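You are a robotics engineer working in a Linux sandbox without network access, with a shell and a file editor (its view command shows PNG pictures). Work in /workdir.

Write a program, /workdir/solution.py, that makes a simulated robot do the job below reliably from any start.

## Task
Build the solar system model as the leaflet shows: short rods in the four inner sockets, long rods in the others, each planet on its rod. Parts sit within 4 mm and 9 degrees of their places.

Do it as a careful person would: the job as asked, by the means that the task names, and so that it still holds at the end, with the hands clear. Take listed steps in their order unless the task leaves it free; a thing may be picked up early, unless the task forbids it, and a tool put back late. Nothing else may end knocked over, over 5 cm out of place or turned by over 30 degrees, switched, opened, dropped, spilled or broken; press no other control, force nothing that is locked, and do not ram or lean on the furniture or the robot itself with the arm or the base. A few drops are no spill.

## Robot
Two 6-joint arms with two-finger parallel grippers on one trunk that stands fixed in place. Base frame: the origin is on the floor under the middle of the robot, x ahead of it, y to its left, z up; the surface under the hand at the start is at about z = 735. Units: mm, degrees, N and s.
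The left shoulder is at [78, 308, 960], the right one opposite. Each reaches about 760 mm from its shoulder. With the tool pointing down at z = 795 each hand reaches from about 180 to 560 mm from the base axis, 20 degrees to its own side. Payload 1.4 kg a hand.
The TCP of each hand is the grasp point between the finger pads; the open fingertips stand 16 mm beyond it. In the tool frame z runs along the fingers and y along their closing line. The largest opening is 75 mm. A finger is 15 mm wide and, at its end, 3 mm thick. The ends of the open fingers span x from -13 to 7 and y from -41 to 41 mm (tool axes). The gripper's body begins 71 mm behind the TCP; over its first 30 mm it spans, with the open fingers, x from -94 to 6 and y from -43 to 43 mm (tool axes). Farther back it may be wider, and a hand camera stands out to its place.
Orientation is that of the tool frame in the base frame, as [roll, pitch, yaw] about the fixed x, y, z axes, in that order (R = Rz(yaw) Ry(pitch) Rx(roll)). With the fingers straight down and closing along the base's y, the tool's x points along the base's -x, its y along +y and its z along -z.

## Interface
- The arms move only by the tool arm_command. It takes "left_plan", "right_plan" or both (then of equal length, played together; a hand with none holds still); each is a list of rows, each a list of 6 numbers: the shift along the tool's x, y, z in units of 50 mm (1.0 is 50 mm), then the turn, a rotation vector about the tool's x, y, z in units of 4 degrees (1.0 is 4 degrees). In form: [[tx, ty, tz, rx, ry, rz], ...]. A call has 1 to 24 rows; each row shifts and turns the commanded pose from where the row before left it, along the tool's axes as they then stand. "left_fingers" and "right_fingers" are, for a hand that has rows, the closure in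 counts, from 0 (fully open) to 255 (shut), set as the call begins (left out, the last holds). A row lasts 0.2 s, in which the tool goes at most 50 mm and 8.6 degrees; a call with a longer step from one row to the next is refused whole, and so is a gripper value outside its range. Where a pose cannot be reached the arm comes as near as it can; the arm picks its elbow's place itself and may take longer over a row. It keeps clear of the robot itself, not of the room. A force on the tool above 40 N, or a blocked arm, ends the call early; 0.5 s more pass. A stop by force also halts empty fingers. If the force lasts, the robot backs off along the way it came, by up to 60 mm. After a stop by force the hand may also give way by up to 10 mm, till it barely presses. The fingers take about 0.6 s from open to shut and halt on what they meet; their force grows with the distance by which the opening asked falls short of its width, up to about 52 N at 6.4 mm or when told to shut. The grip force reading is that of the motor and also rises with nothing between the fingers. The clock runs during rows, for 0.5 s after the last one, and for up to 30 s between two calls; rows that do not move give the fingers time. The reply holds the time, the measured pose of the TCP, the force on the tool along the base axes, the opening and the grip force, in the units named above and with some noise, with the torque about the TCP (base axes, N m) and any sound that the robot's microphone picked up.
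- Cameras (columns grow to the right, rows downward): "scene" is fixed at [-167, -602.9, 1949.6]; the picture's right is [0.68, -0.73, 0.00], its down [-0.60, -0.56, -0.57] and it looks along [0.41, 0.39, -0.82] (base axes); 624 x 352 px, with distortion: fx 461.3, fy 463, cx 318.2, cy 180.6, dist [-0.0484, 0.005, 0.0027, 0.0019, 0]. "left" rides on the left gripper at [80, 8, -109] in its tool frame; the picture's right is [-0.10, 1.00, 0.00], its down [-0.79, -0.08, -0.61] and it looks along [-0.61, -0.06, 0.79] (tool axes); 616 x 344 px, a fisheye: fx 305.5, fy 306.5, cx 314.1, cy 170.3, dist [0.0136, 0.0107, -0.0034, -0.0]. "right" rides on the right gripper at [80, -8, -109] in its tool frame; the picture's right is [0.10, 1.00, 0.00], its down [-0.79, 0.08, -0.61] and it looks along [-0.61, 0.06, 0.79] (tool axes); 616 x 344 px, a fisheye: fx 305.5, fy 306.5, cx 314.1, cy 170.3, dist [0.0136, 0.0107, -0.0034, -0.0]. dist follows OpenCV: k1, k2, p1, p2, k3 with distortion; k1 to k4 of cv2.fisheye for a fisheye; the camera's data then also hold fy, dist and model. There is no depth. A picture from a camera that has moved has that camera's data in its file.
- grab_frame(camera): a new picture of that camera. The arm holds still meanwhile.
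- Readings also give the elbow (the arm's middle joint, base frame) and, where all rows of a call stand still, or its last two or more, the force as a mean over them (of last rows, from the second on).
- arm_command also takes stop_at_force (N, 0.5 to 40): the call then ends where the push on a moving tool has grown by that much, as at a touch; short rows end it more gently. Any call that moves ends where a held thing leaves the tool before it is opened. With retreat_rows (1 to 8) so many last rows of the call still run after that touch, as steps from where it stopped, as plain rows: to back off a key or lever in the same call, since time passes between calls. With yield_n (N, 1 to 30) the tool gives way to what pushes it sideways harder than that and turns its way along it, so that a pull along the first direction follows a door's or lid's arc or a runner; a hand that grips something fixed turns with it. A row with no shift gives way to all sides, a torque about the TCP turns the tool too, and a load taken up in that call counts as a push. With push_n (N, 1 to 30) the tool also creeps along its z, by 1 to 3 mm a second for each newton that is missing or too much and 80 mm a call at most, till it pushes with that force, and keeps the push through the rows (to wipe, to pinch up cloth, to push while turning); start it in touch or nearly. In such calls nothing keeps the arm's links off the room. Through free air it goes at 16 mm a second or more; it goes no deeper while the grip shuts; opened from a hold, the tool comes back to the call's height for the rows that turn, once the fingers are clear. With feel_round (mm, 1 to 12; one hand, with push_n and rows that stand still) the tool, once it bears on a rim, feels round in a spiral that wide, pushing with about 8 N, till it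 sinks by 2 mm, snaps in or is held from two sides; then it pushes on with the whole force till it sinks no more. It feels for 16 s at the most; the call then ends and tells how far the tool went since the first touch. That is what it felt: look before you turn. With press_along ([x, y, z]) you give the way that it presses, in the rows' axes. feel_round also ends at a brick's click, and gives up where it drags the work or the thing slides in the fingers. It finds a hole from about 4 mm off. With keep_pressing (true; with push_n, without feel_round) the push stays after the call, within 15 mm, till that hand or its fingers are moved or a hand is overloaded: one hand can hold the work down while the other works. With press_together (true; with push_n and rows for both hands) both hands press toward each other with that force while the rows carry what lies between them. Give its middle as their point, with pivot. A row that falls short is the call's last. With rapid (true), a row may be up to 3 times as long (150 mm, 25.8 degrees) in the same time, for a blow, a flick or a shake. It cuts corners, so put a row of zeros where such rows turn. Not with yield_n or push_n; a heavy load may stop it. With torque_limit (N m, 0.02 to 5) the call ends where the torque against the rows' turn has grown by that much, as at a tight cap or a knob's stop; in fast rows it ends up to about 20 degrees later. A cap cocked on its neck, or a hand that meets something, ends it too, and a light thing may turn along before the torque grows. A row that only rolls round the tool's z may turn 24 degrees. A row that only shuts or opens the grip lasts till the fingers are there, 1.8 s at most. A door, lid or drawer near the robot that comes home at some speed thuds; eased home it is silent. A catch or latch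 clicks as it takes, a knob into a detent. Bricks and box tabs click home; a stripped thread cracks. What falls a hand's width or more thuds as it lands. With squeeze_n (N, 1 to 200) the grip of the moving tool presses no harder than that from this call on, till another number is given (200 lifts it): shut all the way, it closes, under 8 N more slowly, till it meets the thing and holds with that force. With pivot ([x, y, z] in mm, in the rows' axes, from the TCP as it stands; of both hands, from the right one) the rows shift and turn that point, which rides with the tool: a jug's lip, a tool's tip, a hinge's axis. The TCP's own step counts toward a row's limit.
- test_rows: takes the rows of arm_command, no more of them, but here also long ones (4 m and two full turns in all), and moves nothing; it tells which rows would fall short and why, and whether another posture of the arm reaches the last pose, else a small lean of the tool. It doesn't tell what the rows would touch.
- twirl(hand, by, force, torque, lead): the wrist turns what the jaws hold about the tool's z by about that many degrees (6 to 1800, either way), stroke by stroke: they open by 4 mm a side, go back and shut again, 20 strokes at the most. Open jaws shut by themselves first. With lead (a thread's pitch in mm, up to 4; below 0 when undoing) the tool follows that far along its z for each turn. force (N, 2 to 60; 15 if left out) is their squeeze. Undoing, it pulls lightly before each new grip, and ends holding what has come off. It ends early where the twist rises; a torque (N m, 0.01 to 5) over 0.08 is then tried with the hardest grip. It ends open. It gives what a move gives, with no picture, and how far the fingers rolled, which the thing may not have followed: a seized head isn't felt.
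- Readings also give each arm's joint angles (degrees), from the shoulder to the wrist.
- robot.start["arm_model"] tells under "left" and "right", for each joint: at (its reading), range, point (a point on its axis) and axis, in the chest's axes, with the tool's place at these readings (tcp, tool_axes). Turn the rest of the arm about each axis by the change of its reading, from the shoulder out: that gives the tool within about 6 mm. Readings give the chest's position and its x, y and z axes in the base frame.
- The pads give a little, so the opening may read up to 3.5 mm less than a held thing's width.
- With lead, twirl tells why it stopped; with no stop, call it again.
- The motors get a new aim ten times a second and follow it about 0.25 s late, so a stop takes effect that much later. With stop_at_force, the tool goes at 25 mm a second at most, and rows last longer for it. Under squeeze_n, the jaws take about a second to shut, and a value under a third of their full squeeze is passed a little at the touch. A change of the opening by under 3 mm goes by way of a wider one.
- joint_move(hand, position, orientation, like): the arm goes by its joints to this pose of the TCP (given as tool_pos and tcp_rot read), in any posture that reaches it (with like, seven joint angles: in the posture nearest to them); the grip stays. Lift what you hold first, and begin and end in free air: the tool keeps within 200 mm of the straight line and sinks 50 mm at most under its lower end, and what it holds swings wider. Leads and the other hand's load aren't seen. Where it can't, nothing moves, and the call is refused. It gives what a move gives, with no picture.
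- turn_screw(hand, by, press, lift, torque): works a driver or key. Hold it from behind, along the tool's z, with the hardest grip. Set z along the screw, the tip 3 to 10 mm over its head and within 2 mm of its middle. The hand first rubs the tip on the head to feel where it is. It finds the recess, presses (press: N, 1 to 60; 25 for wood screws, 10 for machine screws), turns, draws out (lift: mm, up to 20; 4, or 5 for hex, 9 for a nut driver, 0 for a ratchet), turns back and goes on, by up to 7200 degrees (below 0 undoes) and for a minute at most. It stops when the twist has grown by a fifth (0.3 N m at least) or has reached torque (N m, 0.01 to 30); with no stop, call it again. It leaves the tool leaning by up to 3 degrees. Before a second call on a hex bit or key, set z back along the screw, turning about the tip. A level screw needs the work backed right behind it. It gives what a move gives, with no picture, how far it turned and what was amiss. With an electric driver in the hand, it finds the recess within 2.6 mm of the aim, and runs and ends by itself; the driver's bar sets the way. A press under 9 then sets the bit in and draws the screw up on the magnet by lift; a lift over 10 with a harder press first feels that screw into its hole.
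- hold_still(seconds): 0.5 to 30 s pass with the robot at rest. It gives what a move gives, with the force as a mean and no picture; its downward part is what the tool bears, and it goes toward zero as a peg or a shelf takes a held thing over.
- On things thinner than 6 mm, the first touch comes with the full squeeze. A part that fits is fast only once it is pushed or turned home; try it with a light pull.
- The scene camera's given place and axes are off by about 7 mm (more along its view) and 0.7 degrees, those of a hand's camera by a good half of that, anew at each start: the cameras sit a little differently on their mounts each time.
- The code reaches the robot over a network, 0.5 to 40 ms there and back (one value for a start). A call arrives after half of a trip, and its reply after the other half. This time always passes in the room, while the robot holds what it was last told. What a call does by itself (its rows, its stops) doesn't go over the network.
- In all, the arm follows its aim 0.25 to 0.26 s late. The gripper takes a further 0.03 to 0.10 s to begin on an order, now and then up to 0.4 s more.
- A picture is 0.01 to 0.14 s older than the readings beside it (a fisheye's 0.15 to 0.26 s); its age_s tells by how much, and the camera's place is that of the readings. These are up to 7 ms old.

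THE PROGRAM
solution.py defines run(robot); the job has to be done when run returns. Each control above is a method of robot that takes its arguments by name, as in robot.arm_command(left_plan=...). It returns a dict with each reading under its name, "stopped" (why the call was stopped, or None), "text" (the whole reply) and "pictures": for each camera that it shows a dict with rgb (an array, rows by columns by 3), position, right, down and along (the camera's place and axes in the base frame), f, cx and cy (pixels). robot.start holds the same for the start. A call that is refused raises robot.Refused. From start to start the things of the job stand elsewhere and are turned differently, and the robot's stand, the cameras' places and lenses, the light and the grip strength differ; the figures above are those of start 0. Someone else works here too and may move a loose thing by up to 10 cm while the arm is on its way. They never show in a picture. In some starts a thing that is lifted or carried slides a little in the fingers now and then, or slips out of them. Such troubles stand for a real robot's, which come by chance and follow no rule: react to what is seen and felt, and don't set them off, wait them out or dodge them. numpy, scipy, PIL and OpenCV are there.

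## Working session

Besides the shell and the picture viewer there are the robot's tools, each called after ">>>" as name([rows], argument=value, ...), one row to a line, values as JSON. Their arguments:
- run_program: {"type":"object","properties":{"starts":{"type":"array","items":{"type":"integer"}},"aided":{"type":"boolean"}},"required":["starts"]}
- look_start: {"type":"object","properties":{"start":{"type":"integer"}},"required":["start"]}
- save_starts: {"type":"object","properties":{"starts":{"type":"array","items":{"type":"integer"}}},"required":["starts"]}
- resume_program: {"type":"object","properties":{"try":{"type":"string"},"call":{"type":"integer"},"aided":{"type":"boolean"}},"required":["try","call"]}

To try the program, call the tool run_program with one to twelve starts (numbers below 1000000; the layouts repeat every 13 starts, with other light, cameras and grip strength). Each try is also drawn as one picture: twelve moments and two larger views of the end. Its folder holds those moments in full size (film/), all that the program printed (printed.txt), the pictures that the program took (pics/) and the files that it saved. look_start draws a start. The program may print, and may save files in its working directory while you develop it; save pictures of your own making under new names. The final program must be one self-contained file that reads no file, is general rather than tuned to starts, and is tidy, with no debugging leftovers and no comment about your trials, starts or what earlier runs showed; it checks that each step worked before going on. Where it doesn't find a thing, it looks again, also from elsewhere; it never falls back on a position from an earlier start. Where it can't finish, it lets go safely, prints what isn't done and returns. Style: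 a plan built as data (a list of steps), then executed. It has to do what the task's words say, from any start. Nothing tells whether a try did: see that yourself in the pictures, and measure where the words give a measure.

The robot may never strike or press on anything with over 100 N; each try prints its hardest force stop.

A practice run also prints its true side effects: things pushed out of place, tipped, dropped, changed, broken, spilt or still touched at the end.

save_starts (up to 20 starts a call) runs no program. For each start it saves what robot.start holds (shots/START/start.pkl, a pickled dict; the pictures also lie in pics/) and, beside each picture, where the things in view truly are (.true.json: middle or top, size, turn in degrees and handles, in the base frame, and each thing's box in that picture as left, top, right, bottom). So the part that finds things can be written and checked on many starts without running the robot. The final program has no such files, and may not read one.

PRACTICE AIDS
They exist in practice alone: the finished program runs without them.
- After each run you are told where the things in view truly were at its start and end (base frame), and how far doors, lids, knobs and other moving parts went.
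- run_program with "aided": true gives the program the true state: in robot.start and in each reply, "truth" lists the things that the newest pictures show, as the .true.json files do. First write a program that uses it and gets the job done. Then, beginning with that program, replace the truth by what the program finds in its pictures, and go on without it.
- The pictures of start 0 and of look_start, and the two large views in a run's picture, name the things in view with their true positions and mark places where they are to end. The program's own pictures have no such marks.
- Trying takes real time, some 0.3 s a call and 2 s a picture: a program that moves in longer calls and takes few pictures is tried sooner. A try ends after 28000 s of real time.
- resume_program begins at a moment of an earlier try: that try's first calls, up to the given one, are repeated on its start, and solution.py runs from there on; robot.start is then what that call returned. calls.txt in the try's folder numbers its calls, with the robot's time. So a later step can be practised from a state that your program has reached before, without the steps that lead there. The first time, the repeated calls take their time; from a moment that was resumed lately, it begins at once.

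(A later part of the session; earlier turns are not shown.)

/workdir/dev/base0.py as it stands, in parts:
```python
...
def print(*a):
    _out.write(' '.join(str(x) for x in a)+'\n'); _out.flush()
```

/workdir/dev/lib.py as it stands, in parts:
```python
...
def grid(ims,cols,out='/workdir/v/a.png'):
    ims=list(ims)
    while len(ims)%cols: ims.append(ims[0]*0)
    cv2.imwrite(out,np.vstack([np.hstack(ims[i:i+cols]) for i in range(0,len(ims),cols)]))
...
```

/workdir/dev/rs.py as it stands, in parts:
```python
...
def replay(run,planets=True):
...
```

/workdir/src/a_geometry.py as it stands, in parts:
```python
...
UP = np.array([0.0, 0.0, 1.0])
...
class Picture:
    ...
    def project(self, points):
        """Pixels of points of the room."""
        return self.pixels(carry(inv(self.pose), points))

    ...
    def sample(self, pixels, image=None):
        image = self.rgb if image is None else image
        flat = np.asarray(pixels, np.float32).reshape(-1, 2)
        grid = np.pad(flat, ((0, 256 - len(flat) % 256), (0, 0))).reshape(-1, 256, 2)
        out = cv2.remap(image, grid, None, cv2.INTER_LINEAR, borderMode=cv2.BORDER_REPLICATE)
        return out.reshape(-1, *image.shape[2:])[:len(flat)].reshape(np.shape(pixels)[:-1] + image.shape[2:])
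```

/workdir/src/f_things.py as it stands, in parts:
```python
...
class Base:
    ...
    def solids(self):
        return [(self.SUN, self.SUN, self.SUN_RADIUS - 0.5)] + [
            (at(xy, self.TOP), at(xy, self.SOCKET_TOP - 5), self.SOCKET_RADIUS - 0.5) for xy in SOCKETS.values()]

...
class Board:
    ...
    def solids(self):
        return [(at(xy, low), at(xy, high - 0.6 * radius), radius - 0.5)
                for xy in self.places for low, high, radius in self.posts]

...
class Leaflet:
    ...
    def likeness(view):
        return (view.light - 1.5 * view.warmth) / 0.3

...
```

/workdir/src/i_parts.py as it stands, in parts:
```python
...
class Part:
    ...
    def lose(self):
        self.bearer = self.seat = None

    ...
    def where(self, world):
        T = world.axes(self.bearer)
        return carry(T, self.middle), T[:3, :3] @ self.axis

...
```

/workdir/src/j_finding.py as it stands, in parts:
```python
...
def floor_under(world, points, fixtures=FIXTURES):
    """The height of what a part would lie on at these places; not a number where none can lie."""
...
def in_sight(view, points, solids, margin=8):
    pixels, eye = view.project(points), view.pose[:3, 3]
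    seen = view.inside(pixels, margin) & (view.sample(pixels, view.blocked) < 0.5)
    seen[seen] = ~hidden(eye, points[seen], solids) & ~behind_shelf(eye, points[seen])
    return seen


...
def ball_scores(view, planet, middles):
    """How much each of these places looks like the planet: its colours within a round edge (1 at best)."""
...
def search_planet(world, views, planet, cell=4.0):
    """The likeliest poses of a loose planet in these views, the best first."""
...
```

>>> run_program(starts=[66,69,72,74,67,76,65,68,70,71,73,77], aided=true)

```text
start 66: the program ran to its end; ended at 1263 s after 698 calls; force stops 0; side effects: none; picture: runs/025_start66/film.png
truly, at the start (base frame, mm): solar system base middle [501.0, 130.0, 766.0], turned -94.0 degrees; short rod middle [422.0, 392.0, 773.0], turned -92.0 degrees; small grey planet middle [364.0, -242.0, 754.0], turned 11.0 degrees; short rod middle [420.0, 332.0, 773.0], turned -92.0 degrees; cream planet middle [678.0, -149.0, 750.0], turned 117.0 degrees; short rod middle [482.0, 390.0, 773.0], turned -92.0 degrees; blue and green planet middle [345.0, -194.0, 758.0], turned -71.0 degrees; short rod middle [480.0, 330.0, 773.0], turned -92.0 degrees; red planet middle [372.0, -45.0, 747.0], turned -19.0 degrees; long rod middle [542.0, 389.0, 790.0], turned -92.0 degrees; striped orange planet middle [572.0, -113.0, 768.0], turned 31.0 degrees; long rod middle [540.0, 329.0, 790.0], turned -92.0 degrees; ringed yellow planet middle [631.0, -284.0, 754.0], turned 77.0 degrees; long rod middle [602.0, 387.0, 790.0], turned -92.0 degrees; teal planet middle [411.0, -180.0, 761.0], turned -112.0 degrees; long rod middle [600.0, 327.0, 790.0], turned -92.0 degrees
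truly, at the end (base frame, mm): solar system base middle [501.0, 130.0, 766.0], turned -94.0 degrees; short rod middle [491.0, 184.0, 783.0], turned -132.0 degrees; small grey planet middle [491.0, 184.0, 813.0], turned 176.0 degrees; short rod middle [457.0, 80.0, 783.0], turned -122.0 degrees; cream planet middle [457.0, 80.0, 817.0], turned 152.0 degrees; short rod middle [528.0, 48.0, 783.0], turned -131.0 degrees; blue and green planet middle [428.0, 150.0, 817.0], turned 14.0 degrees; short rod middle [428.0, 150.0, 783.0], turned -117.0 degrees; red planet middle [528.0, 48.0, 815.0], turned 92.0 degrees; long rod middle [569.0, 199.0, 800.0], turned -112.0 degrees; striped orange planet middle [569.0, 199.0, 861.0], turned 115.0 degrees; long rod middle [429.0, 223.0, 800.0], turned -107.0 degrees; ringed yellow planet middle [601.0, 89.0, 856.0], turned 171.0 degrees; long rod middle [460.0, 10.0, 800.0], turned -137.0 degrees; teal planet middle [429.0, 222.0, 855.0], turned -73.0 degrees; long rod middle [601.0, 89.0, 800.0], turned -114.0 degrees
The model is built.

start 69: the program ran to its end; ended at 1099 s after 618 calls; force stops 0; side effects: none; picture: runs/025_start69/film.png
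truly, at the start (base frame, mm): solar system base middle [496.0, 3.0, 766.0], turned -99.0 degrees; short rod middle [399.0, 288.0, 773.0], turned -90.0 degrees; small grey planet middle [464.0, -382.0, 746.0], turned -17.0 degrees; short rod middle [398.0, 228.0, 773.0], turned -90.0 degrees; cream planet middle [713.0, -221.0, 750.0], turned 120.0 degrees; short rod middle [459.0, 288.0, 773.0], turned -90.0 degrees; blue and green planet middle [351.0, -245.0, 758.0], turned -106.0 degrees; short rod middle [458.0, 228.0, 773.0], turned -90.0 degrees; red planet middle [365.0, -191.0, 756.0], turned -83.0 degrees; long rod middle [519.0, 287.0, 790.0], turned -90.0 degrees; striped orange planet middle [632.0, -372.0, 760.0], turned 149.0 degrees; long rod middle [518.0, 227.0, 790.0], turned -90.0 degrees; ringed yellow planet middle [525.0, -263.0, 762.0], turned -171.0 degrees; long rod middle [579.0, 287.0, 790.0], turned -90.0 degrees; teal planet middle [406.0, -391.0, 753.0], turned -76.0 degrees; long rod middle [578.0, 227.0, 790.0], turned -90.0 degrees
truly, at the end (base frame, mm): solar system base middle [496.0, 3.0, 766.0], turned -99.0 degrees; short rod middle [516.0, -81.0, 783.0], turned -131.0 degrees; small grey planet middle [490.0, 58.0, 813.0], turned 33.0 degrees; short rod middle [424.0, 30.0, 783.0], turned -114.0 degrees; cream planet middle [448.0, -42.0, 817.0], turned -154.0 degrees; short rod middle [448.0, -43.0, 783.0], turned -132.0 degrees; blue and green planet middle [424.0, 29.0, 817.0], turned -71.0 degrees; short rod middle [490.0, 59.0, 783.0], turned -120.0 degrees; red planet middle [516.0, -81.0, 815.0], turned -119.0 degrees; long rod middle [431.0, 102.0, 800.0], turned -120.0 degrees; striped orange planet middle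 [568.0, 67.0, 861.0], turned -73.0 degrees; long rod middle [568.0, 67.0, 800.0], turned -105.0 degrees; ringed yellow planet middle [592.0, -46.0, 856.0], turned 176.0 degrees; long rod middle [592.0, -46.0, 800.0], turned -126.0 degrees; teal planet middle [431.0, 102.0, 855.0], turned 138.0 degrees; long rod middle [445.0, -114.0, 800.0], turned -125.0 degrees
The model is built.

start 72: the program ran to its end; ended at 1209 s after 637 calls; force stops 0; side effects: none; picture: runs/025_start72/film.png
truly, at the start (base frame, mm): solar system base middle [411.0, 51.0, 766.0], turned -91.0 degrees; short rod middle [319.0, 359.0, 773.0], turned -96.0 degrees; small grey planet middle [278.0, -353.0, 746.0], turned -32.0 degrees; short rod middle [313.0, 299.0, 773.0], turned -96.0 degrees; cream planet middle [560.0, -236.0, 750.0], turned -106.0 degrees; short rod middle [378.0, 353.0, 773.0], turned -96.0 degrees; blue and green planet middle [219.0, -297.0, 750.0], turned -176.0 degrees; short rod middle [372.0, 293.0, 773.0], turned -96.0 degrees; red planet middle [259.0, -175.0, 756.0], turned -55.0 degrees; long rod middle [438.0, 347.0, 790.0], turned -96.0 degrees; striped orange planet middle [472.0, -156.0, 768.0], turned 47.0 degrees; long rod middle [432.0, 287.0, 790.0], turned -96.0 degrees; ringed yellow planet middle [433.0, -263.0, 770.0], turned -90.0 degrees; long rod middle [498.0, 341.0, 790.0], turned -96.0 degrees; teal planet middle [338.0, -152.0, 761.0], turned -169.0 degrees; long rod middle [492.0, 281.0, 790.0], turned -96.0 degrees
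truly, at the end (base frame, mm): solar system base middle [411.0, 51.0, 766.0], turned -91.0 degrees; short rod middle [370.0, 0.0, 783.0], turned -151.0 degrees; small grey planet middle [397.0, 105.0, 813.0], turned 79.0 degrees; short rod middle [397.0, 106.0, 783.0], turned -126.0 degrees; cream planet middle [370.0, 0.0, 817.0], turned -60.0 degrees; short rod middle [443.0, -29.0, 783.0], turned -137.0 degrees; blue and green planet middle [337.0, 68.0, 817.0], turned 36.0 degrees; short rod middle [337.0, 68.0, 783.0], turned -135.0 degrees; red planet middle [443.0, -29.0, 815.0], turned -135.0 degrees; long rod middle [333.0, 140.0, 800.0], turned -137.0 degrees; striped orange planet middle [474.0, 125.0, 861.0], turned 82.0 degrees; long rod middle [474.0, 125.0, 800.0], turned -121.0 degrees; ringed yellow planet middle [513.0, 17.0, 856.0], turned -55.0 degrees; long rod middle [377.0, -71.0, 800.0], turned -146.0 degrees; teal planet middle [333.0, 140.0, 855.0], turned -138.0 degrees; long rod middle [514.0, 17.0, 800.0], turned -132.0 degrees
The model is built.

start 74: the program ran to its end; ended at 962 s after 566 calls; force stops 0; side effects: none; picture: runs/025_start74/film.png
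truly, at the start (base frame, mm): solar system base middle [412.0, 37.0, 766.0], turned -90.0 degrees; short rod middle [309.0, 353.0, 773.0], turned -95.0 degrees; small grey planet middle [233.0, -258.0, 746.0], turned -129.0 degrees; short rod middle [304.0, 293.0, 773.0], turned -95.0 degrees; cream planet middle [523.0, -282.0, 758.0], turned 26.0 degrees; short rod middle [369.0, 348.0, 773.0], turned -95.0 degrees; blue and green planet middle [260.0, -320.0, 750.0], turned 78.0 degrees; short rod middle [364.0, 288.0, 773.0], turned -95.0 degrees; red planet middle [258.0, -204.0, 756.0], turned 140.0 degrees; long rod middle [429.0, 343.0, 790.0], turned -95.0 degrees; striped orange planet middle [509.0, -177.0, 776.0], turned -90.0 degrees; long rod middle [423.0, 283.0, 790.0], turned -95.0 degrees; ringed yellow planet middle [525.0, -356.0, 754.0], turned 13.0 degrees; long rod middle [488.0, 338.0, 790.0], turned -95.0 degrees; teal planet middle [354.0, -146.0, 761.0], turned -2.0 degrees; long rod middle [483.0, 278.0, 790.0], turned -95.0 degrees
truly, at the end (base frame, mm): solar system base middle [412.0, 37.0, 766.0], turned -90.0 degrees; short rod middle [372.0, -15.0, 783.0], turned -150.0 degrees; small grey planet middle [397.0, 91.0, 813.0], turned 31.0 degrees; short rod middle [397.0, 91.0, 783.0], turned -131.0 degrees; cream planet middle [372.0, -15.0, 817.0], turned 156.0 degrees; short rod middle [445.0, -43.0, 783.0], turned -141.0 degrees; blue and green planet middle [338.0, 52.0, 817.0], turned -142.0 degrees; short rod middle [338.0, 52.0, 783.0], turned -141.0 degrees; red planet middle [445.0, -43.0, 815.0], turned 110.0 degrees; long rod middle [333.0, 124.0, 800.0], turned -140.0 degrees; striped orange planet middle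 [474.0, 112.0, 861.0], turned -57.0 degrees; long rod middle [474.0, 111.0, 800.0], turned -114.0 degrees; ringed yellow planet middle [515.0, 4.0, 856.0], turned 52.0 degrees; long rod middle [380.0, -86.0, 800.0], turned -146.0 degrees; teal planet middle [333.0, 124.0, 855.0], turned -131.0 degrees; long rod middle [515.0, 4.0, 800.0], turned -131.0 degrees
The model is built.

start 67: the program ran to its end; ended at 833 s after 467 calls; force stops 0; side effects: none; picture: runs/025_start67/film.png
truly, at the start (base frame, mm): solar system base middle [464.0, 70.0, 766.0], turned -95.0 degrees; short rod middle [372.0, 348.0, 773.0], turned -97.0 degrees; small grey planet middle [343.0, -299.0, 754.0], turned 41.0 degrees; short rod middle [365.0, 288.0, 773.0], turned -97.0 degrees; cream planet middle [647.0, -233.0, 750.0], turned -51.0 degrees; short rod middle [432.0, 340.0, 773.0], turned -97.0 degrees; blue and green planet middle [361.0, -216.0, 758.0], turned 127.0 degrees; short rod middle [425.0, 281.0, 773.0], turned -97.0 degrees; red planet middle [323.0, -120.0, 748.0], turned -81.0 degrees; long rod middle [491.0, 333.0, 790.0], turned -97.0 degrees; striped orange planet middle [545.0, -146.0, 768.0], turned 75.0 degrees; long rod middle [484.0, 274.0, 790.0], turned -97.0 degrees; ringed yellow planet middle [535.0, -339.0, 754.0], turned 45.0 degrees; long rod middle [551.0, 326.0, 790.0], turned -97.0 degrees; teal planet middle [397.0, -155.0, 761.0], turned -151.0 degrees; long rod middle [544.0, 266.0, 790.0], turned -97.0 degrees
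truly, at the end (base frame, mm): solar system base middle [464.0, 70.0, 766.0], turned -95.0 degrees; short rod middle [454.0, 125.0, 783.0], turned -136.0 degrees; small grey planet middle [454.0, 125.0, 813.0], turned 116.0 degrees; short rod middle [419.0, 21.0, 783.0], turned -137.0 degrees; cream planet middle [419.0, 21.0, 817.0], turned -19.0 degrees; short rod middle [489.0, -13.0, 783.0], turned -141.0 degrees; blue and green planet middle [391.0, 91.0, 817.0], turned 157.0 degrees; short rod middle [391.0, 92.0, 783.0], turned -133.0 degrees; red planet middle [489.0, -13.0, 815.0], turned -126.0 degrees; long rod middle [421.0, -50.0, 800.0], turned -142.0 degrees; striped orange planet middle [532.0, 139.0, 861.0], turned -106.0 degrees; long rod middle [563.0, 28.0, 800.0], turned -127.0 degrees; ringed yellow planet middle [563.0, 28.0, 856.0], turned 130.0 degrees; long rod middle [532.0, 139.0, 800.0], turned -117.0 degrees; teal planet middle [392.0, 164.0, 855.0], turned 45.0 degrees; long rod middle [392.0, 164.0, 800.0], turned -122.0 degrees
The model is built.

start 76: the program ran to its end; ended at 846 s after 485 calls; force stops 0; side effects: none; picture: runs/025_start76/film.png
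truly, at the start (base frame, mm): solar system base middle [459.0, 20.0, 766.0], turned -87.0 degrees; short rod middle [373.0, 286.0, 773.0], turned -95.0 degrees; small grey planet middle [377.0, -285.0, 754.0], turned -95.0 degrees; short rod middle [368.0, 226.0, 773.0], turned -95.0 degrees; cream planet middle [543.0, -392.0, 750.0], turned 31.0 degrees; short rod middle [433.0, 281.0, 773.0], turned -95.0 degrees; blue and green planet middle [360.0, -175.0, 750.0], turned 5.0 degrees; short rod middle [428.0, 221.0, 773.0], turned -95.0 degrees; red planet middle [297.0, -396.0, 748.0], turned -100.0 degrees; long rod middle [493.0, 276.0, 790.0], turned -95.0 degrees; striped orange planet middle [559.0, -227.0, 776.0], turned -90.0 degrees; long rod middle [488.0, 216.0, 790.0], turned -95.0 degrees; ringed yellow planet middle [480.0, -275.0, 762.0], turned 31.0 degrees; long rod middle [552.0, 271.0, 790.0], turned -95.0 degrees; teal planet middle [362.0, -394.0, 753.0], turned -57.0 degrees; long rod middle [548.0, 212.0, 790.0], turned -95.0 degrees
truly, at the end (base frame, mm): solar system base middle [459.0, 20.0, 766.0], turned -87.0 degrees; short rod middle [442.0, 74.0, 783.0], turned -126.0 degrees; small grey planet middle [442.0, 74.0, 813.0], turned -50.0 degrees; short rod middle [384.0, 32.0, 783.0], turned -124.0 degrees; cream planet middle [421.0, -34.0, 817.0], turned 75.0 degrees; short rod middle [495.0, -57.0, 783.0], turned -135.0 degrees; blue and green planet middle [384.0, 32.0, 817.0], turned -39.0 degrees; short rod middle [421.0, -34.0, 783.0], turned -129.0 degrees; red planet middle [495.0, -58.0, 815.0], turned -31.0 degrees; long rod middle [376.0, 104.0, 800.0], turned -125.0 degrees; striped orange planet middle [517.0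, 98.0, 861.0], turned 46.0 degrees; long rod middle [563.0, -8.0, 800.0], turned -114.0 degrees; ringed yellow planet middle [563.0, -8.0, 856.0], turned 101.0 degrees; long rod middle [432.0, -104.0, 800.0], turned -140.0 degrees; teal planet middle [375.0, 104.0, 855.0], turned 169.0 degrees; long rod middle [517.0, 98.0, 800.0], turned -109.0 degrees
The model is built.

start 65: the program ran to its end; ended at 1176 s after 677 calls; force stops 0; side effects: none; picture: runs/025_start65/film.png
truly, at the start (base frame, mm): solar system base middle [468.0, -73.0, 766.0], turned -87.0 degrees; short rod middle [363.0, 181.0, 773.0], turned -86.0 degrees; small grey planet middle [384.0, -384.0, 754.0], turned -58.0 degrees; short rod middle [367.0, 121.0, 773.0], turned -86.0 degrees; cream planet middle [481.0, -335.0, 766.0], turned -94.0 degrees; short rod middle [422.0, 185.0, 773.0], turned -86.0 degrees; blue and green planet middle [297.0, -435.0, 758.0], turned -39.0 degrees; short rod middle [427.0, 125.0, 773.0], turned -86.0 degrees; red planet middle [335.0, -355.0, 756.0], turned 4.0 degrees; long rod middle [482.0, 189.0, 790.0], turned -86.0 degrees; striped orange planet middle [598.0, -189.0, 760.0], turned -19.0 degrees; long rod middle [487.0, 129.0, 790.0], turned -86.0 degrees; ringed yellow planet middle [486.0, -444.0, 762.0], turned 90.0 degrees; long rod middle [542.0, 194.0, 790.0], turned -86.0 degrees; teal planet middle [282.0, -241.0, 753.0], turned 5.0 degrees; long rod middle [546.0, 134.0, 790.0], turned -86.0 degrees
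truly, at the end (base frame, mm): solar system base middle [468.0, -73.0, 766.0], turned -87.0 degrees; short rod middle [430.0, -127.0, 783.0], turned -116.0 degrees; small grey planet middle [450.0, -20.0, 813.0], turned 7.0 degrees; short rod middle [450.0, -20.0, 783.0], turned -96.0 degrees; cream planet middle [430.0, -127.0, 817.0], turned -59.0 degrees; short rod middle [393.0, -61.0, 783.0], turned -130.0 degrees; blue and green planet middle [393.0, -61.0, 817.0], turned -24.0 degrees; short rod middle [504.0, -151.0, 783.0], turned -123.0 degrees; red planet middle [504.0, -151.0, 815.0], turned 64.0 degrees; long rod middle [384.0, 11.0, 800.0], turned -116.0 degrees; striped orange planet middle [526.0, 4.0, 861.0], turned 111.0 degrees; long rod middle [572.0, -101.0, 800.0], turned -104.0 degrees; ringed yellow planet middle [572.0, -101.0, 856.0], turned 121.0 degrees; long rod middle [441.0, -197.0, 800.0], turned -140.0 degrees; teal planet middle [384.0, 11.0, 855.0], turned -1.0 degrees; long rod middle [526.0, 4.0, 800.0], turned -95.0 degrees
The model is built.

start 68: the program ran to its end; ended at 1580 s after 845 calls; force stops 0; side effects: none; picture: runs/025_start68/film.png
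truly, at the start (base frame, mm): solar system base middle [474.0, 104.0, 766.0], turned -90.0 degrees; short rod middle [362.0, 400.0, 773.0], turned -91.0 degrees; small grey planet middle [277.0, -1.0, 746.0], turned -135.0 degrees; short rod middle [360.0, 340.0, 773.0], turned -91.0 degrees; cream planet middle [537.0, -300.0, 750.0], turned -107.0 degrees; short rod middle [422.0, 398.0, 773.0], turned -91.0 degrees; blue and green planet middle [280.0, -170.0, 750.0], turned -171.0 degrees; short rod middle [420.0, 338.0, 773.0], turned -91.0 degrees; red planet middle [336.0, -181.0, 756.0], turned -148.0 degrees; long rod middle [482.0, 397.0, 790.0], turned -91.0 degrees; striped orange planet middle [628.0, -228.0, 760.0], turned -164.0 degrees; long rod middle [480.0, 337.0, 790.0], turned -91.0 degrees; ringed yellow planet middle [463.0, -107.0, 763.0], turned 12.0 degrees; long rod middle [542.0, 396.0, 790.0], turned -91.0 degrees; teal planet middle [376.0, -349.0, 753.0], turned 125.0 degrees; long rod middle [540.0, 336.0, 790.0], turned -91.0 degrees
truly, at the end (base frame, mm): solar system base middle [474.0, 104.0, 766.0], turned -90.0 degrees; short rod middle [459.0, 158.0, 783.0], turned -141.0 degrees; small grey planet middle [459.0, 158.0, 813.0], turned -125.0 degrees; short rod middle [433.0, 52.0, 783.0], turned -136.0 degrees; cream planet middle [432.0, 52.0, 817.0], turned -61.0 degrees; short rod middle [505.0, 24.0, 783.0], turned -141.0 degrees; blue and green planet middle [399.0, 120.0, 817.0], turned -51.0 degrees; short rod middle [399.0, 120.0, 783.0], turned -118.0 degrees; red planet middle [505.0, 24.0, 815.0], turned -118.0 degrees; long rod middle [576.0, 70.0, 800.0], turned -126.0 degrees; striped orange planet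 middle [536.0, 178.0, 861.0], turned -30.0 degrees; long rod middle [395.0, 192.0, 800.0], turned -121.0 degrees; ringed yellow planet middle [576.0, 70.0, 856.0], turned 85.0 degrees; long rod middle [536.0, 178.0, 800.0], turned -117.0 degrees; teal planet middle [395.0, 192.0, 855.0], turned 95.0 degrees; long rod middle [440.0, -18.0, 800.0], turned -132.0 degrees
The model is built.

start 70: the program ran to its end; ended at 828 s after 488 calls; force stops 0; side effects: none; picture: runs/025_start70/film.png
truly, at the start (base frame, mm): solar system base middle [374.0, -17.0, 766.0], turned -91.0 degrees; short rod middle [301.0, 242.0, 773.0], turned -91.0 degrees; small grey planet middle [282.0, -437.0, 746.0], turned 73.0 degrees; short rod middle [301.0, 182.0, 773.0], turned -91.0 degrees; cream planet middle [415.0, -252.0, 758.0], turned -170.0 degrees; short rod middle [361.0, 241.0, 773.0], turned -91.0 degrees; blue and green planet middle [251.0, -348.0, 758.0], turned -19.0 degrees; short rod middle [361.0, 181.0, 773.0], turned -91.0 degrees; red planet middle [230.0, -257.0, 748.0], turned 142.0 degrees; long rod middle [421.0, 241.0, 790.0], turned -91.0 degrees; striped orange planet middle [509.0, -277.0, 776.0], turned -90.0 degrees; long rod middle [421.0, 181.0, 790.0], turned -91.0 degrees; ringed yellow planet middle [494.0, -445.0, 754.0], turned 169.0 degrees; long rod middle [481.0, 240.0, 790.0], turned -91.0 degrees; teal planet middle [337.0, -258.0, 761.0], turned 6.0 degrees; long rod middle [481.0, 180.0, 790.0], turned -91.0 degrees
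truly, at the end (base frame, mm): solar system base middle [374.0, -17.0, 766.0], turned -91.0 degrees; short rod middle [361.0, 37.0, 783.0], turned -122.0 degrees; small grey planet middle [361.0, 37.0, 813.0], turned 138.0 degrees; short rod middle [332.0, -68.0, 783.0], turned -110.0 degrees; cream planet middle [332.0, -68.0, 817.0], turned -70.0 degrees; short rod middle [300.0, 0.0, 783.0], turned -141.0 degrees; blue and green planet middle [300.0, 1.0, 817.0], turned 61.0 degrees; short rod middle [404.0, -98.0, 783.0], turned -121.0 degrees; red planet middle [404.0, -97.0, 815.0], turned -122.0 degrees; long rod middle [438.0, 56.0, 800.0], turned -111.0 degrees; striped orange planet middle [438.0, 56.0, 861.0], turned -45.0 degrees; long rod middle [297.0, 73.0, 800.0], turned -111.0 degrees; ringed yellow planet middle [476.0, -53.0, 856.0], turned -102.0 degrees; long rod middle [476.0, -53.0, 800.0], turned -121.0 degrees; teal planet middle [297.0, 73.0, 855.0], turned 22.0 degrees; long rod middle [338.0, -139.0, 800.0], turned -127.0 degrees
The model is built.

start 71: the program ran to its end; ended at 960 s after 521 calls; force stops 0; side effects: none; picture: runs/025_start71/film.png
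truly, at the start (base frame, mm): solar system base middle [363.0, 22.0, 766.0], turned -91.0 degrees; short rod middle [254.0, 294.0, 773.0], turned -95.0 degrees; small grey planet middle [223.0, -379.0, 746.0], turned 52.0 degrees; short rod middle [249.0, 234.0, 773.0], turned -95.0 degrees; cream planet middle [385.0, -196.0, 758.0], turned -86.0 degrees; short rod middle [314.0, 289.0, 773.0], turned -95.0 degrees; blue and green planet middle [216.0, -293.0, 758.0], turned 140.0 degrees; short rod middle [309.0, 229.0, 773.0], turned -95.0 degrees; red planet middle [174.0, -238.0, 748.0], turned 161.0 degrees; long rod middle [373.0, 284.0, 790.0], turned -95.0 degrees; striped orange planet middle [512.0, -391.0, 760.0], turned 135.0 degrees; long rod middle [368.0, 224.0, 790.0], turned -95.0 degrees; ringed yellow planet middle [387.0, -389.0, 754.0], turned -65.0 degrees; long rod middle [433.0, 279.0, 790.0], turned -95.0 degrees; teal planet middle [259.0, -223.0, 761.0], turned 28.0 degrees; long rod middle [428.0, 219.0, 790.0], turned -95.0 degrees
truly, at the end (base frame, mm): solar system base middle [363.0, 22.0, 766.0], turned -91.0 degrees; short rod middle [321.0, -30.0, 783.0], turned -156.0 degrees; small grey planet middle [349.0, 76.0, 813.0], turned 77.0 degrees; short rod middle [349.0, 76.0, 783.0], turned -115.0 degrees; cream planet middle [321.0, -30.0, 817.0], turned -91.0 degrees; short rod middle [394.0, -58.0, 783.0], turned -119.0 degrees; blue and green planet middle [289.0, 39.0, 817.0], turned 112.0 degrees; short rod middle [289.0, 39.0, 783.0], turned -78.0 degrees; red planet middle [394.0, -59.0, 815.0], turned 101.0 degrees; long rod middle [465.0, -13.0, 800.0], turned -131.0 degrees; striped orange planet middle [426.0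, 95.0, 861.0], turned -160.0 degrees; long rod middle [328.0, -100.0, 800.0], turned -139.0 degrees; ringed yellow planet middle [465.0, -13.0, 856.0], turned 30.0 degrees; long rod middle [285.0, 110.0, 800.0], turned -136.0 degrees; teal planet middle [285.0, 110.0, 855.0], turned -48.0 degrees; long rod middle [426.0, 95.0, 800.0], turned -114.0 degrees
The model is built.

start 73: the program ran to its end; ended at 825 s after 473 calls; force stops 0; side effects: none; picture: runs/025_start73/film.png
truly, at the start (base frame, mm): solar system base middle [406.0, 79.0, 766.0], turned -93.0 degrees; short rod middle [316.0, 342.0, 773.0], turned -89.0 degrees; small grey planet middle [309.0, -222.0, 754.0], turned 30.0 degrees; short rod middle [317.0, 282.0, 773.0], turned -89.0 degrees; cream planet middle [564.0, -257.0, 750.0], turned 72.0 degrees; short rod middle [376.0, 343.0, 773.0], turned -89.0 degrees; blue and green planet middle [258.0, -270.0, 758.0], turned 107.0 degrees; short rod middle [377.0, 283.0, 773.0], turned -89.0 degrees; red planet middle [232.0, -333.0, 748.0], turned -59.0 degrees; long rod middle [436.0, 344.0, 790.0], turned -89.0 degrees; striped orange planet middle [541.0, -152.0, 768.0], turned -178.0 degrees; long rod middle [437.0, 285.0, 790.0], turned -89.0 degrees; ringed yellow planet middle [542.0, -334.0, 754.0], turned -6.0 degrees; long rod middle [496.0, 346.0, 790.0], turned -89.0 degrees; teal planet middle [250.0, -120.0, 753.0], turned 129.0 degrees; long rod middle [497.0, 286.0, 790.0], turned -89.0 degrees
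truly, at the end (base frame, mm): solar system base middle [406.0, 79.0, 766.0], turned -93.0 degrees; short rod middle [394.0, 134.0, 783.0], turned -129.0 degrees; small grey planet middle [394.0, 134.0, 813.0], turned 46.0 degrees; short rod middle [363.0, 30.0, 783.0], turned -129.0 degrees; cream planet middle [363.0, 30.0, 817.0], turned 122.0 degrees; short rod middle [434.0, -2.0, 783.0], turned -129.0 degrees; blue and green planet middle [333.0, 99.0, 817.0], turned -129.0 degrees; short rod middle [333.0, 99.0, 783.0], turned -124.0 degrees; red planet middle [434.0, -2.0, 815.0], turned -9.0 degrees; long rod middle [332.0, 171.0, 800.0], turned -124.0 degrees; striped orange planet middle [472.0, 150.0, 861.0], turned -148.0 degrees; long rod middle [507.0, 40.0, 800.0], turned -118.0 degrees; ringed yellow planet middle [507.0, 40.0, 856.0], turned 59.0 degrees; long rod middle [367.0, -41.0, 800.0], turned -148.0 degrees; teal planet middle [332.0, 171.0, 855.0], turned -175.0 degrees; long rod middle [472.0, 150.0, 800.0], turned -109.0 degrees
The model is built.

start 77: the program ran to its end; ended at 1632 s after 854 calls; force stops 0; side effects: none; picture: runs/025_start77/film.png
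truly, at the start (base frame, mm): solar system base middle [416.0, 64.0, 766.0], turned -89.0 degrees; short rod middle [311.0, 332.0, 773.0], turned -94.0 degrees; small grey planet middle [237.0, -80.0, 746.0], turned -82.0 degrees; short rod middle [307.0, 273.0, 773.0], turned -94.0 degrees; cream planet middle [456.0, -254.0, 758.0], turned -179.0 degrees; short rod middle [371.0, 328.0, 773.0], turned -94.0 degrees; blue and green planet middle [246.0, -329.0, 750.0], turned -99.0 degrees; short rod middle [367.0, 268.0, 773.0], turned -94.0 degrees; red planet middle [292.0, -154.0, 756.0], turned -26.0 degrees; long rod middle [431.0, 324.0, 790.0], turned -94.0 degrees; striped orange planet middle [576.0, -106.0, 759.0], turned 142.0 degrees; long rod middle [426.0, 264.0, 790.0], turned -94.0 degrees; ringed yellow planet middle [531.0, -297.0, 762.0], turned -135.0 degrees; long rod middle [490.0, 320.0, 790.0], turned -94.0 degrees; teal planet middle [305.0, -248.0, 761.0], turned -169.0 degrees; long rod middle [486.0, 260.0, 790.0], turned -94.0 degrees
truly, at the end (base frame, mm): solar system base middle [416.0, 64.0, 766.0], turned -89.0 degrees; short rod middle [401.0, 118.0, 783.0], turned -135.0 degrees; small grey planet middle [237.0, -80.0, 746.0], turned -82.0 degrees; short rod middle [377.0, 11.0, 783.0], turned -122.0 degrees; cream planet middle [377.0, 11.0, 817.0], turned -141.0 degrees; short rod middle [450.0, -15.0, 783.0], turned -135.0 degrees; blue and green planet middle [341.0, 78.0, 817.0], turned -4.0 degrees; short rod middle [341.0, 78.0, 783.0], turned -124.0 degrees; red planet middle [450.0, -15.0, 815.0], turned -47.0 degrees; long rod middle [335.0, 150.0, 800.0], turned -130.0 degrees; striped orange planet middle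 [477.0, 140.0, 861.0], turned 9.0 degrees; long rod middle [519.0, 33.0, 800.0], turned -120.0 degrees; ringed yellow planet middle [520.0, 33.0, 856.0], turned 102.0 degrees; long rod middle [386.0, -59.0, 800.0], turned -149.0 degrees; teal planet middle [335.0, 150.0, 855.0], turned 75.0 degrees; long rod middle [477.0, 140.0, 800.0], turned -110.0 degrees
Mercury on its rod: the fingers did not close on the Mercury
Mercury on its rod: the fingers did not close on the Mercury
Mercury on its rod: the fingers did not close on the Mercury
Mercury on its rod: the fingers did not close on the Mercury
Mercury on its rod: the fingers did not close on the Mercury
Saturn on its rod: the arm does not get there
Mercury on its rod: the fingers did not close on the Mercury
Mercury on its rod: the fingers did not close on the Mercury
Mercury on its rod: the fingers did not close on the Mercury
Mercury on its rod: the fingers did not close on the Mercury
Mercury on its rod: something is not where it was
Not done: Mercury on its rod
```

```bash
cd /workdir; grep -n "Mercury on its" runs/025_start77/out.txt; awk '/===== Mercury on its rod/{f=1} /===== Venus on its/{if(f)exit} f' runs/025_start77/out.txt | cut -c1-200 | head -70
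```

```text
41: 112    211 ===== Mercury on its rod
312: 712   1352 ===== Mercury on its rod
374: 854   1632 END cpu 192 undone ['Mercury on its rod']
 112    211 ===== Mercury on its rod
 115    220  check Mercury 6 0.63 moved [-6.8 -4.1 -0.4] tilt 0 true [237.0, -80.0, 746.0] tilt 0
 115    220  check Mercury 3 0.55 moved [-3.1 -2.4 -0.6] tilt 0 true [237.0, -80.0, 746.0] tilt 0
 115    220  PICK Mercury right cost 0.6 open 40.0 pitch 23 [ 431. -179.  761.] tray
 117    223   check Mercury 5 0.47 moved [-5.8 -6.2 -1.8] tilt 0 true [237.0, -80.0, 746.0] tilt 0
 119    228   closed in [ 0.6 -0.1 -0.2]
 122    232   TROUBLE in pick the fingers did not close on the Mercury
 122    232  RECOVER 
 122    232  FIND Mercury
 122    232   SWEEP 
 140    269   check Mercury 6 0.67 moved [-5.4 -4.5 -0.8] tilt 0 true [237.0, -80.0, 746.0] tilt 0
 140    269   check Mercury 3 0.66 moved [-5.1 -4.2 -1.2] tilt 0 true [237.0, -80.0, 746.0] tilt 0
 140    269  PICK Mercury right cost 0.6 open 40.0 pitch 23 [ 499. -186.  761.] tray
 142    272   check Mercury 5 0.41 moved [-5.4 -5.6 -1.5] tilt 0 true [237.0, -80.0, 746.0] tilt 0
 144    277   closed in [-0.1 -1.4 -0.3]
 147    281   TROUBLE in pick the fingers did not close on the Mercury
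 147    281  RECOVER 
 147    281  FIND Mercury
 147    281   SWEEP 
 164    314   check Mercury 6 None moved [0. 0. 0.] tilt 0 true [237.0, -80.0, 746.0] tilt 0
 167    321   check Mercury 6 0.63 moved [-4.8 -5.8 -0.5] tilt 0 true [237.0, -80.0, 746.0] tilt 0
 167    321   check Mercury 3 0.64 moved [-4.7 -4.8 -0.9] tilt 0 true [237.0, -80.0, 746.0] tilt 0
 167    321  PICK Mercury right cost 0.7 open 40.0 pitch 23 [ 410. -185.  761.] tray
 169    324   check Mercury 5 0.53 moved [-7.4  1.1 -1.4] tilt 0 true [237.0, -80.0, 746.0] tilt 0
 171    328   closed in [1.  1.8 0.4]
 174    333   TROUBLE in pick the fingers did not close on the Mercury
 174    333  RECOVER 
 174    333  FIND Mercury
 174    333   SWEEP 
 192    370   check Mercury 6 0.69 moved [-5.1 -3.2 -0.2] tilt 0 true [237.0, -80.0, 746.0] tilt 0
 192    370   check Mercury 3 0.69 moved [-4.7 -3.  -0.5] tilt 0 true [237.0, -80.0, 746.0] tilt 0
 192    370  PICK Mercury right cost 0.7 open 40.0 pitch 23 [ 489. -193.  761.] tray
 194    373   check Mercury 5 0.4 moved [-6.2 -4.2 -1.7] tilt 0 true [237.0, -80.0, 746.0] tilt 0
 196    378   closed in [ 0.3  1.2 -0.2]
 199    383   TROUBLE in pick the fingers did not close on the Mercury
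 199    383  RECOVER 
 199    383  FIND Mercury
 199    383   SWEEP 
 217    419   check Mercury 6 0.67 moved [-5.4 -3.3 -0.4] tilt 0 true [237.0, -80.0, 746.0] tilt 0
 217    419   check Mercury 3 0.67 moved [-5.1 -3.1 -0.7] tilt 0 true [237.0, -80.0, 746.0] tilt 0
 217    419  PICK Mercury right cost 0.7 open 40.0 pitch 23 [ 414. -184.  761.] tray
 219    422   check Mercury 5 0.52 moved [-6.5 -4.  -2.1] tilt 0 true [237.0, -80.0, 746.0] tilt 0
 221    427   closed in [ 0.6 -0.8 -0.3]
 224    432   TROUBLE in pick the fingers did not close on the Mercury
 224    432  LET_GO 
```

View /workdir/runs/025_start77/film.png

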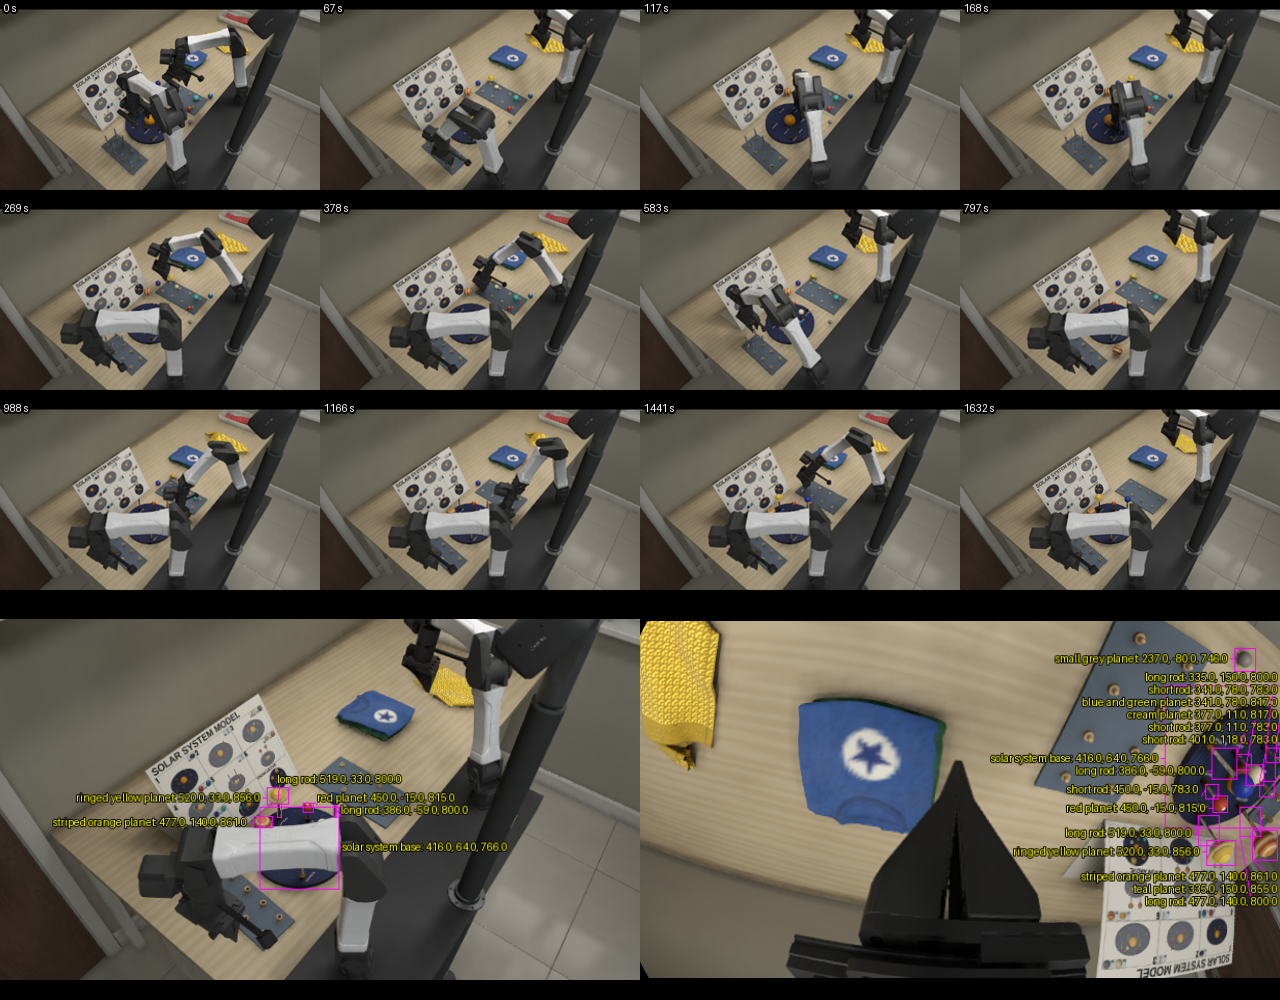

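```bash
cd /workdir/dev; cat lib.py st.py; cat rs.py | head -40; grep SURVEYED ../runs/025_start77/out.txt
```

```text
import glob,pickle,sys,os
_g=globals()
for f in sorted(glob.glob('/workdir/src/[a-y]_*.py')):
    exec(compile(open(f).read(),f,'exec'),_g)
np.set_printoptions(precision=2,suppress=True,linewidth=170)
def load(p): return pickle.load(open(p,'rb'))
def show(pic,pts,s=2,gain=1.3,cols=((0,255,0),(0,0,255),(255,0,255),(255,255,0))):
    im=cv2.resize(np.clip(pic.rgb[...,::-1]*gain,0,255).astype('uint8'),None,fx=s,fy=s,interpolation=cv2.INTER_CUBIC)
    for P,c in zip(pts,cols):
        for p in np.asarray(P).reshape(-1,2):
            if np.all(np.abs(p)<5000): cv2.circle(im,tuple(int(round(v)) for v in ((p+0.5)*s-0.5)*16),16,c,-1,cv2.LINE_AA,4)
    return im
def grid(ims,cols,out='/workdir/v/a.png'):
    ims=list(ims)
    while len(ims)%cols: ims.append(ims[0]*0)
    cv2.imwrite(out,np.vstack([np.hstack(ims[i:i+cols]) for i in range(0,len(ims),cols)]))
def plot(series,w=300,h=220,title='',lim=None):
    im=np.full((h,w,3),255,'uint8'); A=np.concatenate([np.column_stack(s[:2]) for s in series]); lo,hi=A.min(0),A.max(0)
    if lim is not None: lo,hi=np.array(lim[0],float),np.array(lim[1],float)
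    f=lambda p:tuple(int(v) for v in ((p[0]-lo[0])/(hi[0]-lo[0]+1e-9)*(w-20)+10,h-10-(p[1]-lo[1])/(hi[1]-lo[1]+1e-9)*(h-30)))
    cv2.line(im,f((lo[0],0)),f((hi[0],0)),(200,200,200));cv2.line(im,f((0,lo[1])),f((0,hi[1])),(200,200,200))
    for s,c in zip(series,((0,0,255),(255,0,0),(0,160,0),(0,0,0),(255,0,255),(0,160,255))):
        for p in zip(*s[:2]): cv2.circle(im,f(p),2,c,-1)
    cv2.putText(im,f'{title} x{lo[0]:.1f}..{hi[0]:.1f} y{lo[1]:.1f}..{hi[1]:.1f}',(4,12),0,.4,(0,0,0)); cv2.rectangle(im,(0,0),(w-1,h-1),(0,0,0)); return im
SURVEYS=sorted(glob.glob('/workdir/runs/00[78]_start*/log.pkl'),key=lambda f:int(f.split('start')[1].split('/')[0])%13)
def readpose(r,h): return frame(from_euler(r[h+'_tcp_rot']),r[h+'_tool_pos'])
TN={'small grey':'Mercury','cream':'Venus','blue and green':'Earth','red':'Mars','striped orange':'Jupiter','ringed yellow':'Saturn','teal':'Uranus','dark blue':'Neptune'}
def tname(t): return TN.get(t['name'].replace(' planet',''),t['name'])
from rs import *
def state(run,n):
    """the job as it stood at a logged picture"""
    e=[e for e in entries(run) if e['n']<=n][-1]
    if 'x' in e:
        job=Job(FR); job.estimate.x=e['x']; job.estimate.index=e['index']; job.estimate.mount=e['mounts']; job.estimate.P=np.eye(len(e['x']))
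    else:
        job=replay(run,False)[0]
        for k,T in e['fixtures'].items(): job.estimate.put(k,T)
    W=job.world
    for k,h in W.hands.items(): h.read=e['reads'][k] if 'reads' in e else job.estimate.reading_for(k,e['tools'][k]); h.q=h.chain.solve(h.read); h.width=e['widths'][k]
    for p in W.parts: p.lose()
    for name,b,m,a,f in e['parts']:
        p=next(p for p in W.parts if p.name==name and not p.bearer); p.put(W,b,m,a)
        if b in HANDS: W.hands[b].load=p
        if f:
            seats=[s for s in HOLDERS+PEGS+list(ROD_SEATS.values()) if s.fixture.name==b]
            if isinstance(p,Rod) or b=='tray': p.seat=min(seats,key=lambda s:norm(s.middle(W,p)-m))
    return job,W
from off import *
START=load(glob.glob('/workdir/shots/*/start.pkl')[0])
class FR: start=START
def replay(run,planets=True):
    import json
    E=entries(run)[:7]; job=Job(FR); V=[]; truth={}
    if E[0]['tag']!='sweep':
        E=[dict(n=n,hand=v[0],mount=job.hands[v[0]].given_mount,width=v[4],data=json.load(open(f[:-3]+'json')),truth=[]) for (n,f),v in zip(picfiles(run).items(),VANTAGES)]
        for e in entries(run)[::-1]:
            for t in e['truth']: truth[tname(t)]=t
    for e in E:
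        h=job.hands[e['hand']]; h.given_mount=job.estimate.mount[h.name]=e['mount']; h.width=e['width']
        v=View(dict(e['data'],rgb=picture(run,e)),h); v.n=e['n']; V.append(v)
        for t in e['truth']: truth[tname(t)]=t
    job.sweep=lambda *a:V
    if planets: job.survey()
    else:
        global SEARCH_ORDER
        import lib; keep=lib.SEARCH_ORDER; lib.SEARCH_ORDER=(); job.survey(); lib.SEARCH_ORDER=keep
    return job,V,truth
if __name__=='__main__':
    import lib
    job,V,truth=replay('018_start46'); p=job.planets['Venus']; W=job.world; print(p.where(W)[0]); p.lose()
    m0=lib.measure_planet
    def mp(W,V,p,m,a):
        r=m0(W,V,p,m,a); print(m,r[0][:3,3],r[1]); return r
    lib.measure_planet=mp; search_planet(W,V,p)
    m=np.array([557,-241,749.]); print(floor_under(W,m[None]),[(bool(in_sight(v,m[None],W.solids([p]))[0]),ball_scores(v,p,m+np.mgrid[-6:7:2,-6:7:2,0:1].reshape(3,-1).T).max().round(2)) for v in V]); print(mp(W,V,p,m,UP))
    for v in V[:4]:
        c=v.project(m); print([x.round(2) for x in (v.sample(c,v.warmth),v.sample(c,v.green),v.sample(c,v.light),v.sample(c,p.likeness(v)))], v.sample(c+[25,25],v.warmth),v.sample(c+[25,25],v.green))
  16     29 SURVEYED {'Mercury': [430.0, -179.0, 761.0], 'Venus': [453.0, -257.0, 757.0], 'Earth': [241.0, -331.0, 749.0], 'Mars': [289.0, -155.0, 755.0], 'Jupiter': [573.0, -110.0, 759.0], 'Saturn': [528.0, -300.0, 762.0], 'Uranus': [301.0, -250.0, 760.0], 'Neptune': [574.0, -217.0, 752.0]}
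```

```bash
cd /workdir/dev; cat off.py; cat > u1.py <<'EOF'
from st import *
import lib
run='025_start77'
job,V,truth=replay(run); p=job.planets['Mercury']; W=job.world; print(p.where(W)[0]); p.lose()
m0=lib.measure_part
def mp(W,V,p,m,a):
    r=m0(W,V,p,m,a); print(m,r[0][:3,3],r[1]); return r
lib.measure_part=mp; search_planet(W,V,p)
ims=[]
for m in (np.array([233,-83,745.]),np.array([430,-179,761.])):
    print(floor_under(W,m[None]),[(bool(in_sight(v,m[None],W.solids([p]))[0]),ball_scores(v,p,m+np.mgrid[-6:7:2,-6:7:2,0:1].reshape(3,-1).T).max().round(2)) for v in V]); mp(W,V,p,m,UP)
    for v in V:
        c=v.project(m); print([x.round(2) for x in (v.sample(c,v.warmth),v.sample(c,v.green),v.sample(c,v.light),v.sample(c,p.likeness(v)))])
        ims.append(cv2.resize(cv2.getRectSubPix(np.clip(v.rgb[...,::-1],0,255).astype('uint8'),(60,60),tuple(map(float,c))),None,fx=3,fy=3,interpolation=cv2.INTER_CUBIC))
grid(ims,7)
EOF
python3 u1.py
```

```text
from lib import *
class Fake: pass
def entries(run): return load(f'/workdir/runs/{run}/log.pkl')['pics']
import functools
@functools.lru_cache(None)
def picfiles(run):
    fs=sorted((f for f in glob.glob(f"/workdir/runs/{run}/pics/*.png") if not os.path.basename(f).startswith('000')),key=lambda x:int(os.path.basename(x).split('_')[0]))
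    ns=[int(l.split()[0]) for l in open(f"/workdir/runs/{run}/calls.txt") if 'grab' in l]
    return dict(zip(ns,fs))
def picture(run,e): return cv2.imread(picfiles(run)[e['n']])[...,::-1].copy()
def view_of(run,e):
    h=Fake(); h.name=e['hand']; h.width=e['width']; h.given_mount=e['mount']; h.balance=e['balance']; h.estimate=Fake(); h.estimate.mount={e['hand']:e['mount']}
    v=View(dict(e['data'],rgb=picture(run,e)),h); v.pose=e['pose']; v.n=e['n']; return v
class FakeWorld(World):
    def __init__(s,e):
        s.e=e; s.hands={}; s.parts=[]
        for k,T in e['tools'].items(): s.hands[k]=Fake(); s.hands[k].pose=T
        s.planets=kit()[1]
        for n,b,m,a,f in e['parts']:
            p=s.planets[n] if n in s.planets else Rod(n,60. if 'short' in n else 95.); p.put(s,b,m,a); p.seat=f; s.parts.append(p)
    def axes(s,name): return s.hands[name].pose if name in s.hands else np.eye(4) if name=='table' else s.e['fixtures'][name]
    def fixtures(s): return [(f,s.e['fixtures'][f.name]) for f in FIXTURES if f.name in s.e['fixtures']]
    def held(s): return next((p for p in s.parts if p.bearer in HANDS),None)
def crop(v,pts,c,half=60,s=3,gain=1.3,text=''):
    im=show(v,pts,s,gain); x,y=(np.array(c)*s).astype(int); h=half*s
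    im=np.pad(im,((h,h),(h,h),(0,0))); x=np.clip(x,0,im.shape[1]-2*h); y=np.clip(y,0,im.shape[0]-2*h); im=im[y:y+2*h,x:x+2*h].copy()
    cv2.putText(im,text,(4,14),0,.45,(0,255,255)); return im
def drawn(v,part,pose): return v.project(carry(pose,part.outline(carry(inv(pose),v.pose[:3,3])).points))
def at_call(run,n): 
    e=[e for e in entries(run) if e['n']==n][0]; return e,view_of(run,e),FakeWorld(e)
[ 429.78 -179.1   760.75]
[228.   -80.   744.75] [228.   -80.   744.75] 0.0
[364.   268.   752.75] [364.   268.   752.75] 0.0
[ 164.   -400.    744.75] [ 164.   -400.    744.75] 0.0
[ 500.   -172.    760.75] [ 501.88 -178.65  754.64] 0.20701593809196125
[ 424.   -172.    760.75] [ 429.27 -178.91  754.23] 0.2405231658300115
[735.] [(False, np.float64(0.01)), (False, np.float64(0.0)), (False, np.float64(0.0)), (False, np.float64(0.02)), (True, np.float64(0.91)), (False, np.float64(0.56)), (False, np.float64(0.03))]
[233. -83. 745.] [233.21 -80.58 745.16] 0.6729191924716197
[np.float32(0.28), np.float32(0.03), np.float32(-1.28), np.float32(0.27)]
[np.float32(-0.39), np.float32(-0.15), np.float32(-0.92), np.float32(0.01)]
[np.float32(2.06), np.float32(0.58), np.float32(-1.37), np.float32(0.0)]
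[np.float32(0.33), np.float32(0.05), np.float32(-0.14), np.float32(0.4)]
[np.float32(0.15), np.float32(0.01), np.float32(-0.1), np.float32(0.98)]
[np.float32(0.15), np.float32(0.02), np.float32(-0.1), np.float32(0.98)]
[np.float32(-0.09), np.float32(0.01), np.float32(-0.37), np.float32(0.45)]
[751.] [(True, np.float64(0.37)), (True, np.float64(0.44)), (False, np.float64(0.03)), (True, np.float64(0.45)), (True, np.float64(0.29)), (True, np.float64(0.04)), (True, np.float64(0.21))]
[ 430. -179.  761.] [ 429.08 -179.51  755.24] 0.20424588879558284
[np.float32(0.24), np.float32(0.03), np.float32(-0.26), np.float32(0.89)]
[np.float32(0.29), np.float32(0.04), np.float32(-0.12), np.float32(0.61)]
[np.float32(-0.1), np.float32(0.01), np.float32(-0.56), np.float32(0.39)]
[np.float32(0.38), np.float32(0.04), np.float32(0.05), np.float32(0.27)]
[np.float32(0.28), np.float32(0.04), np.float32(0.03), np.float32(0.53)]
[np.float32(0.06), np.float32(0.02), np.float32(-0.29), np.float32(0.9)]
[np.float32(0.25), np.float32(0.03), np.float32(-0.02), np.float32(0.73)]
```

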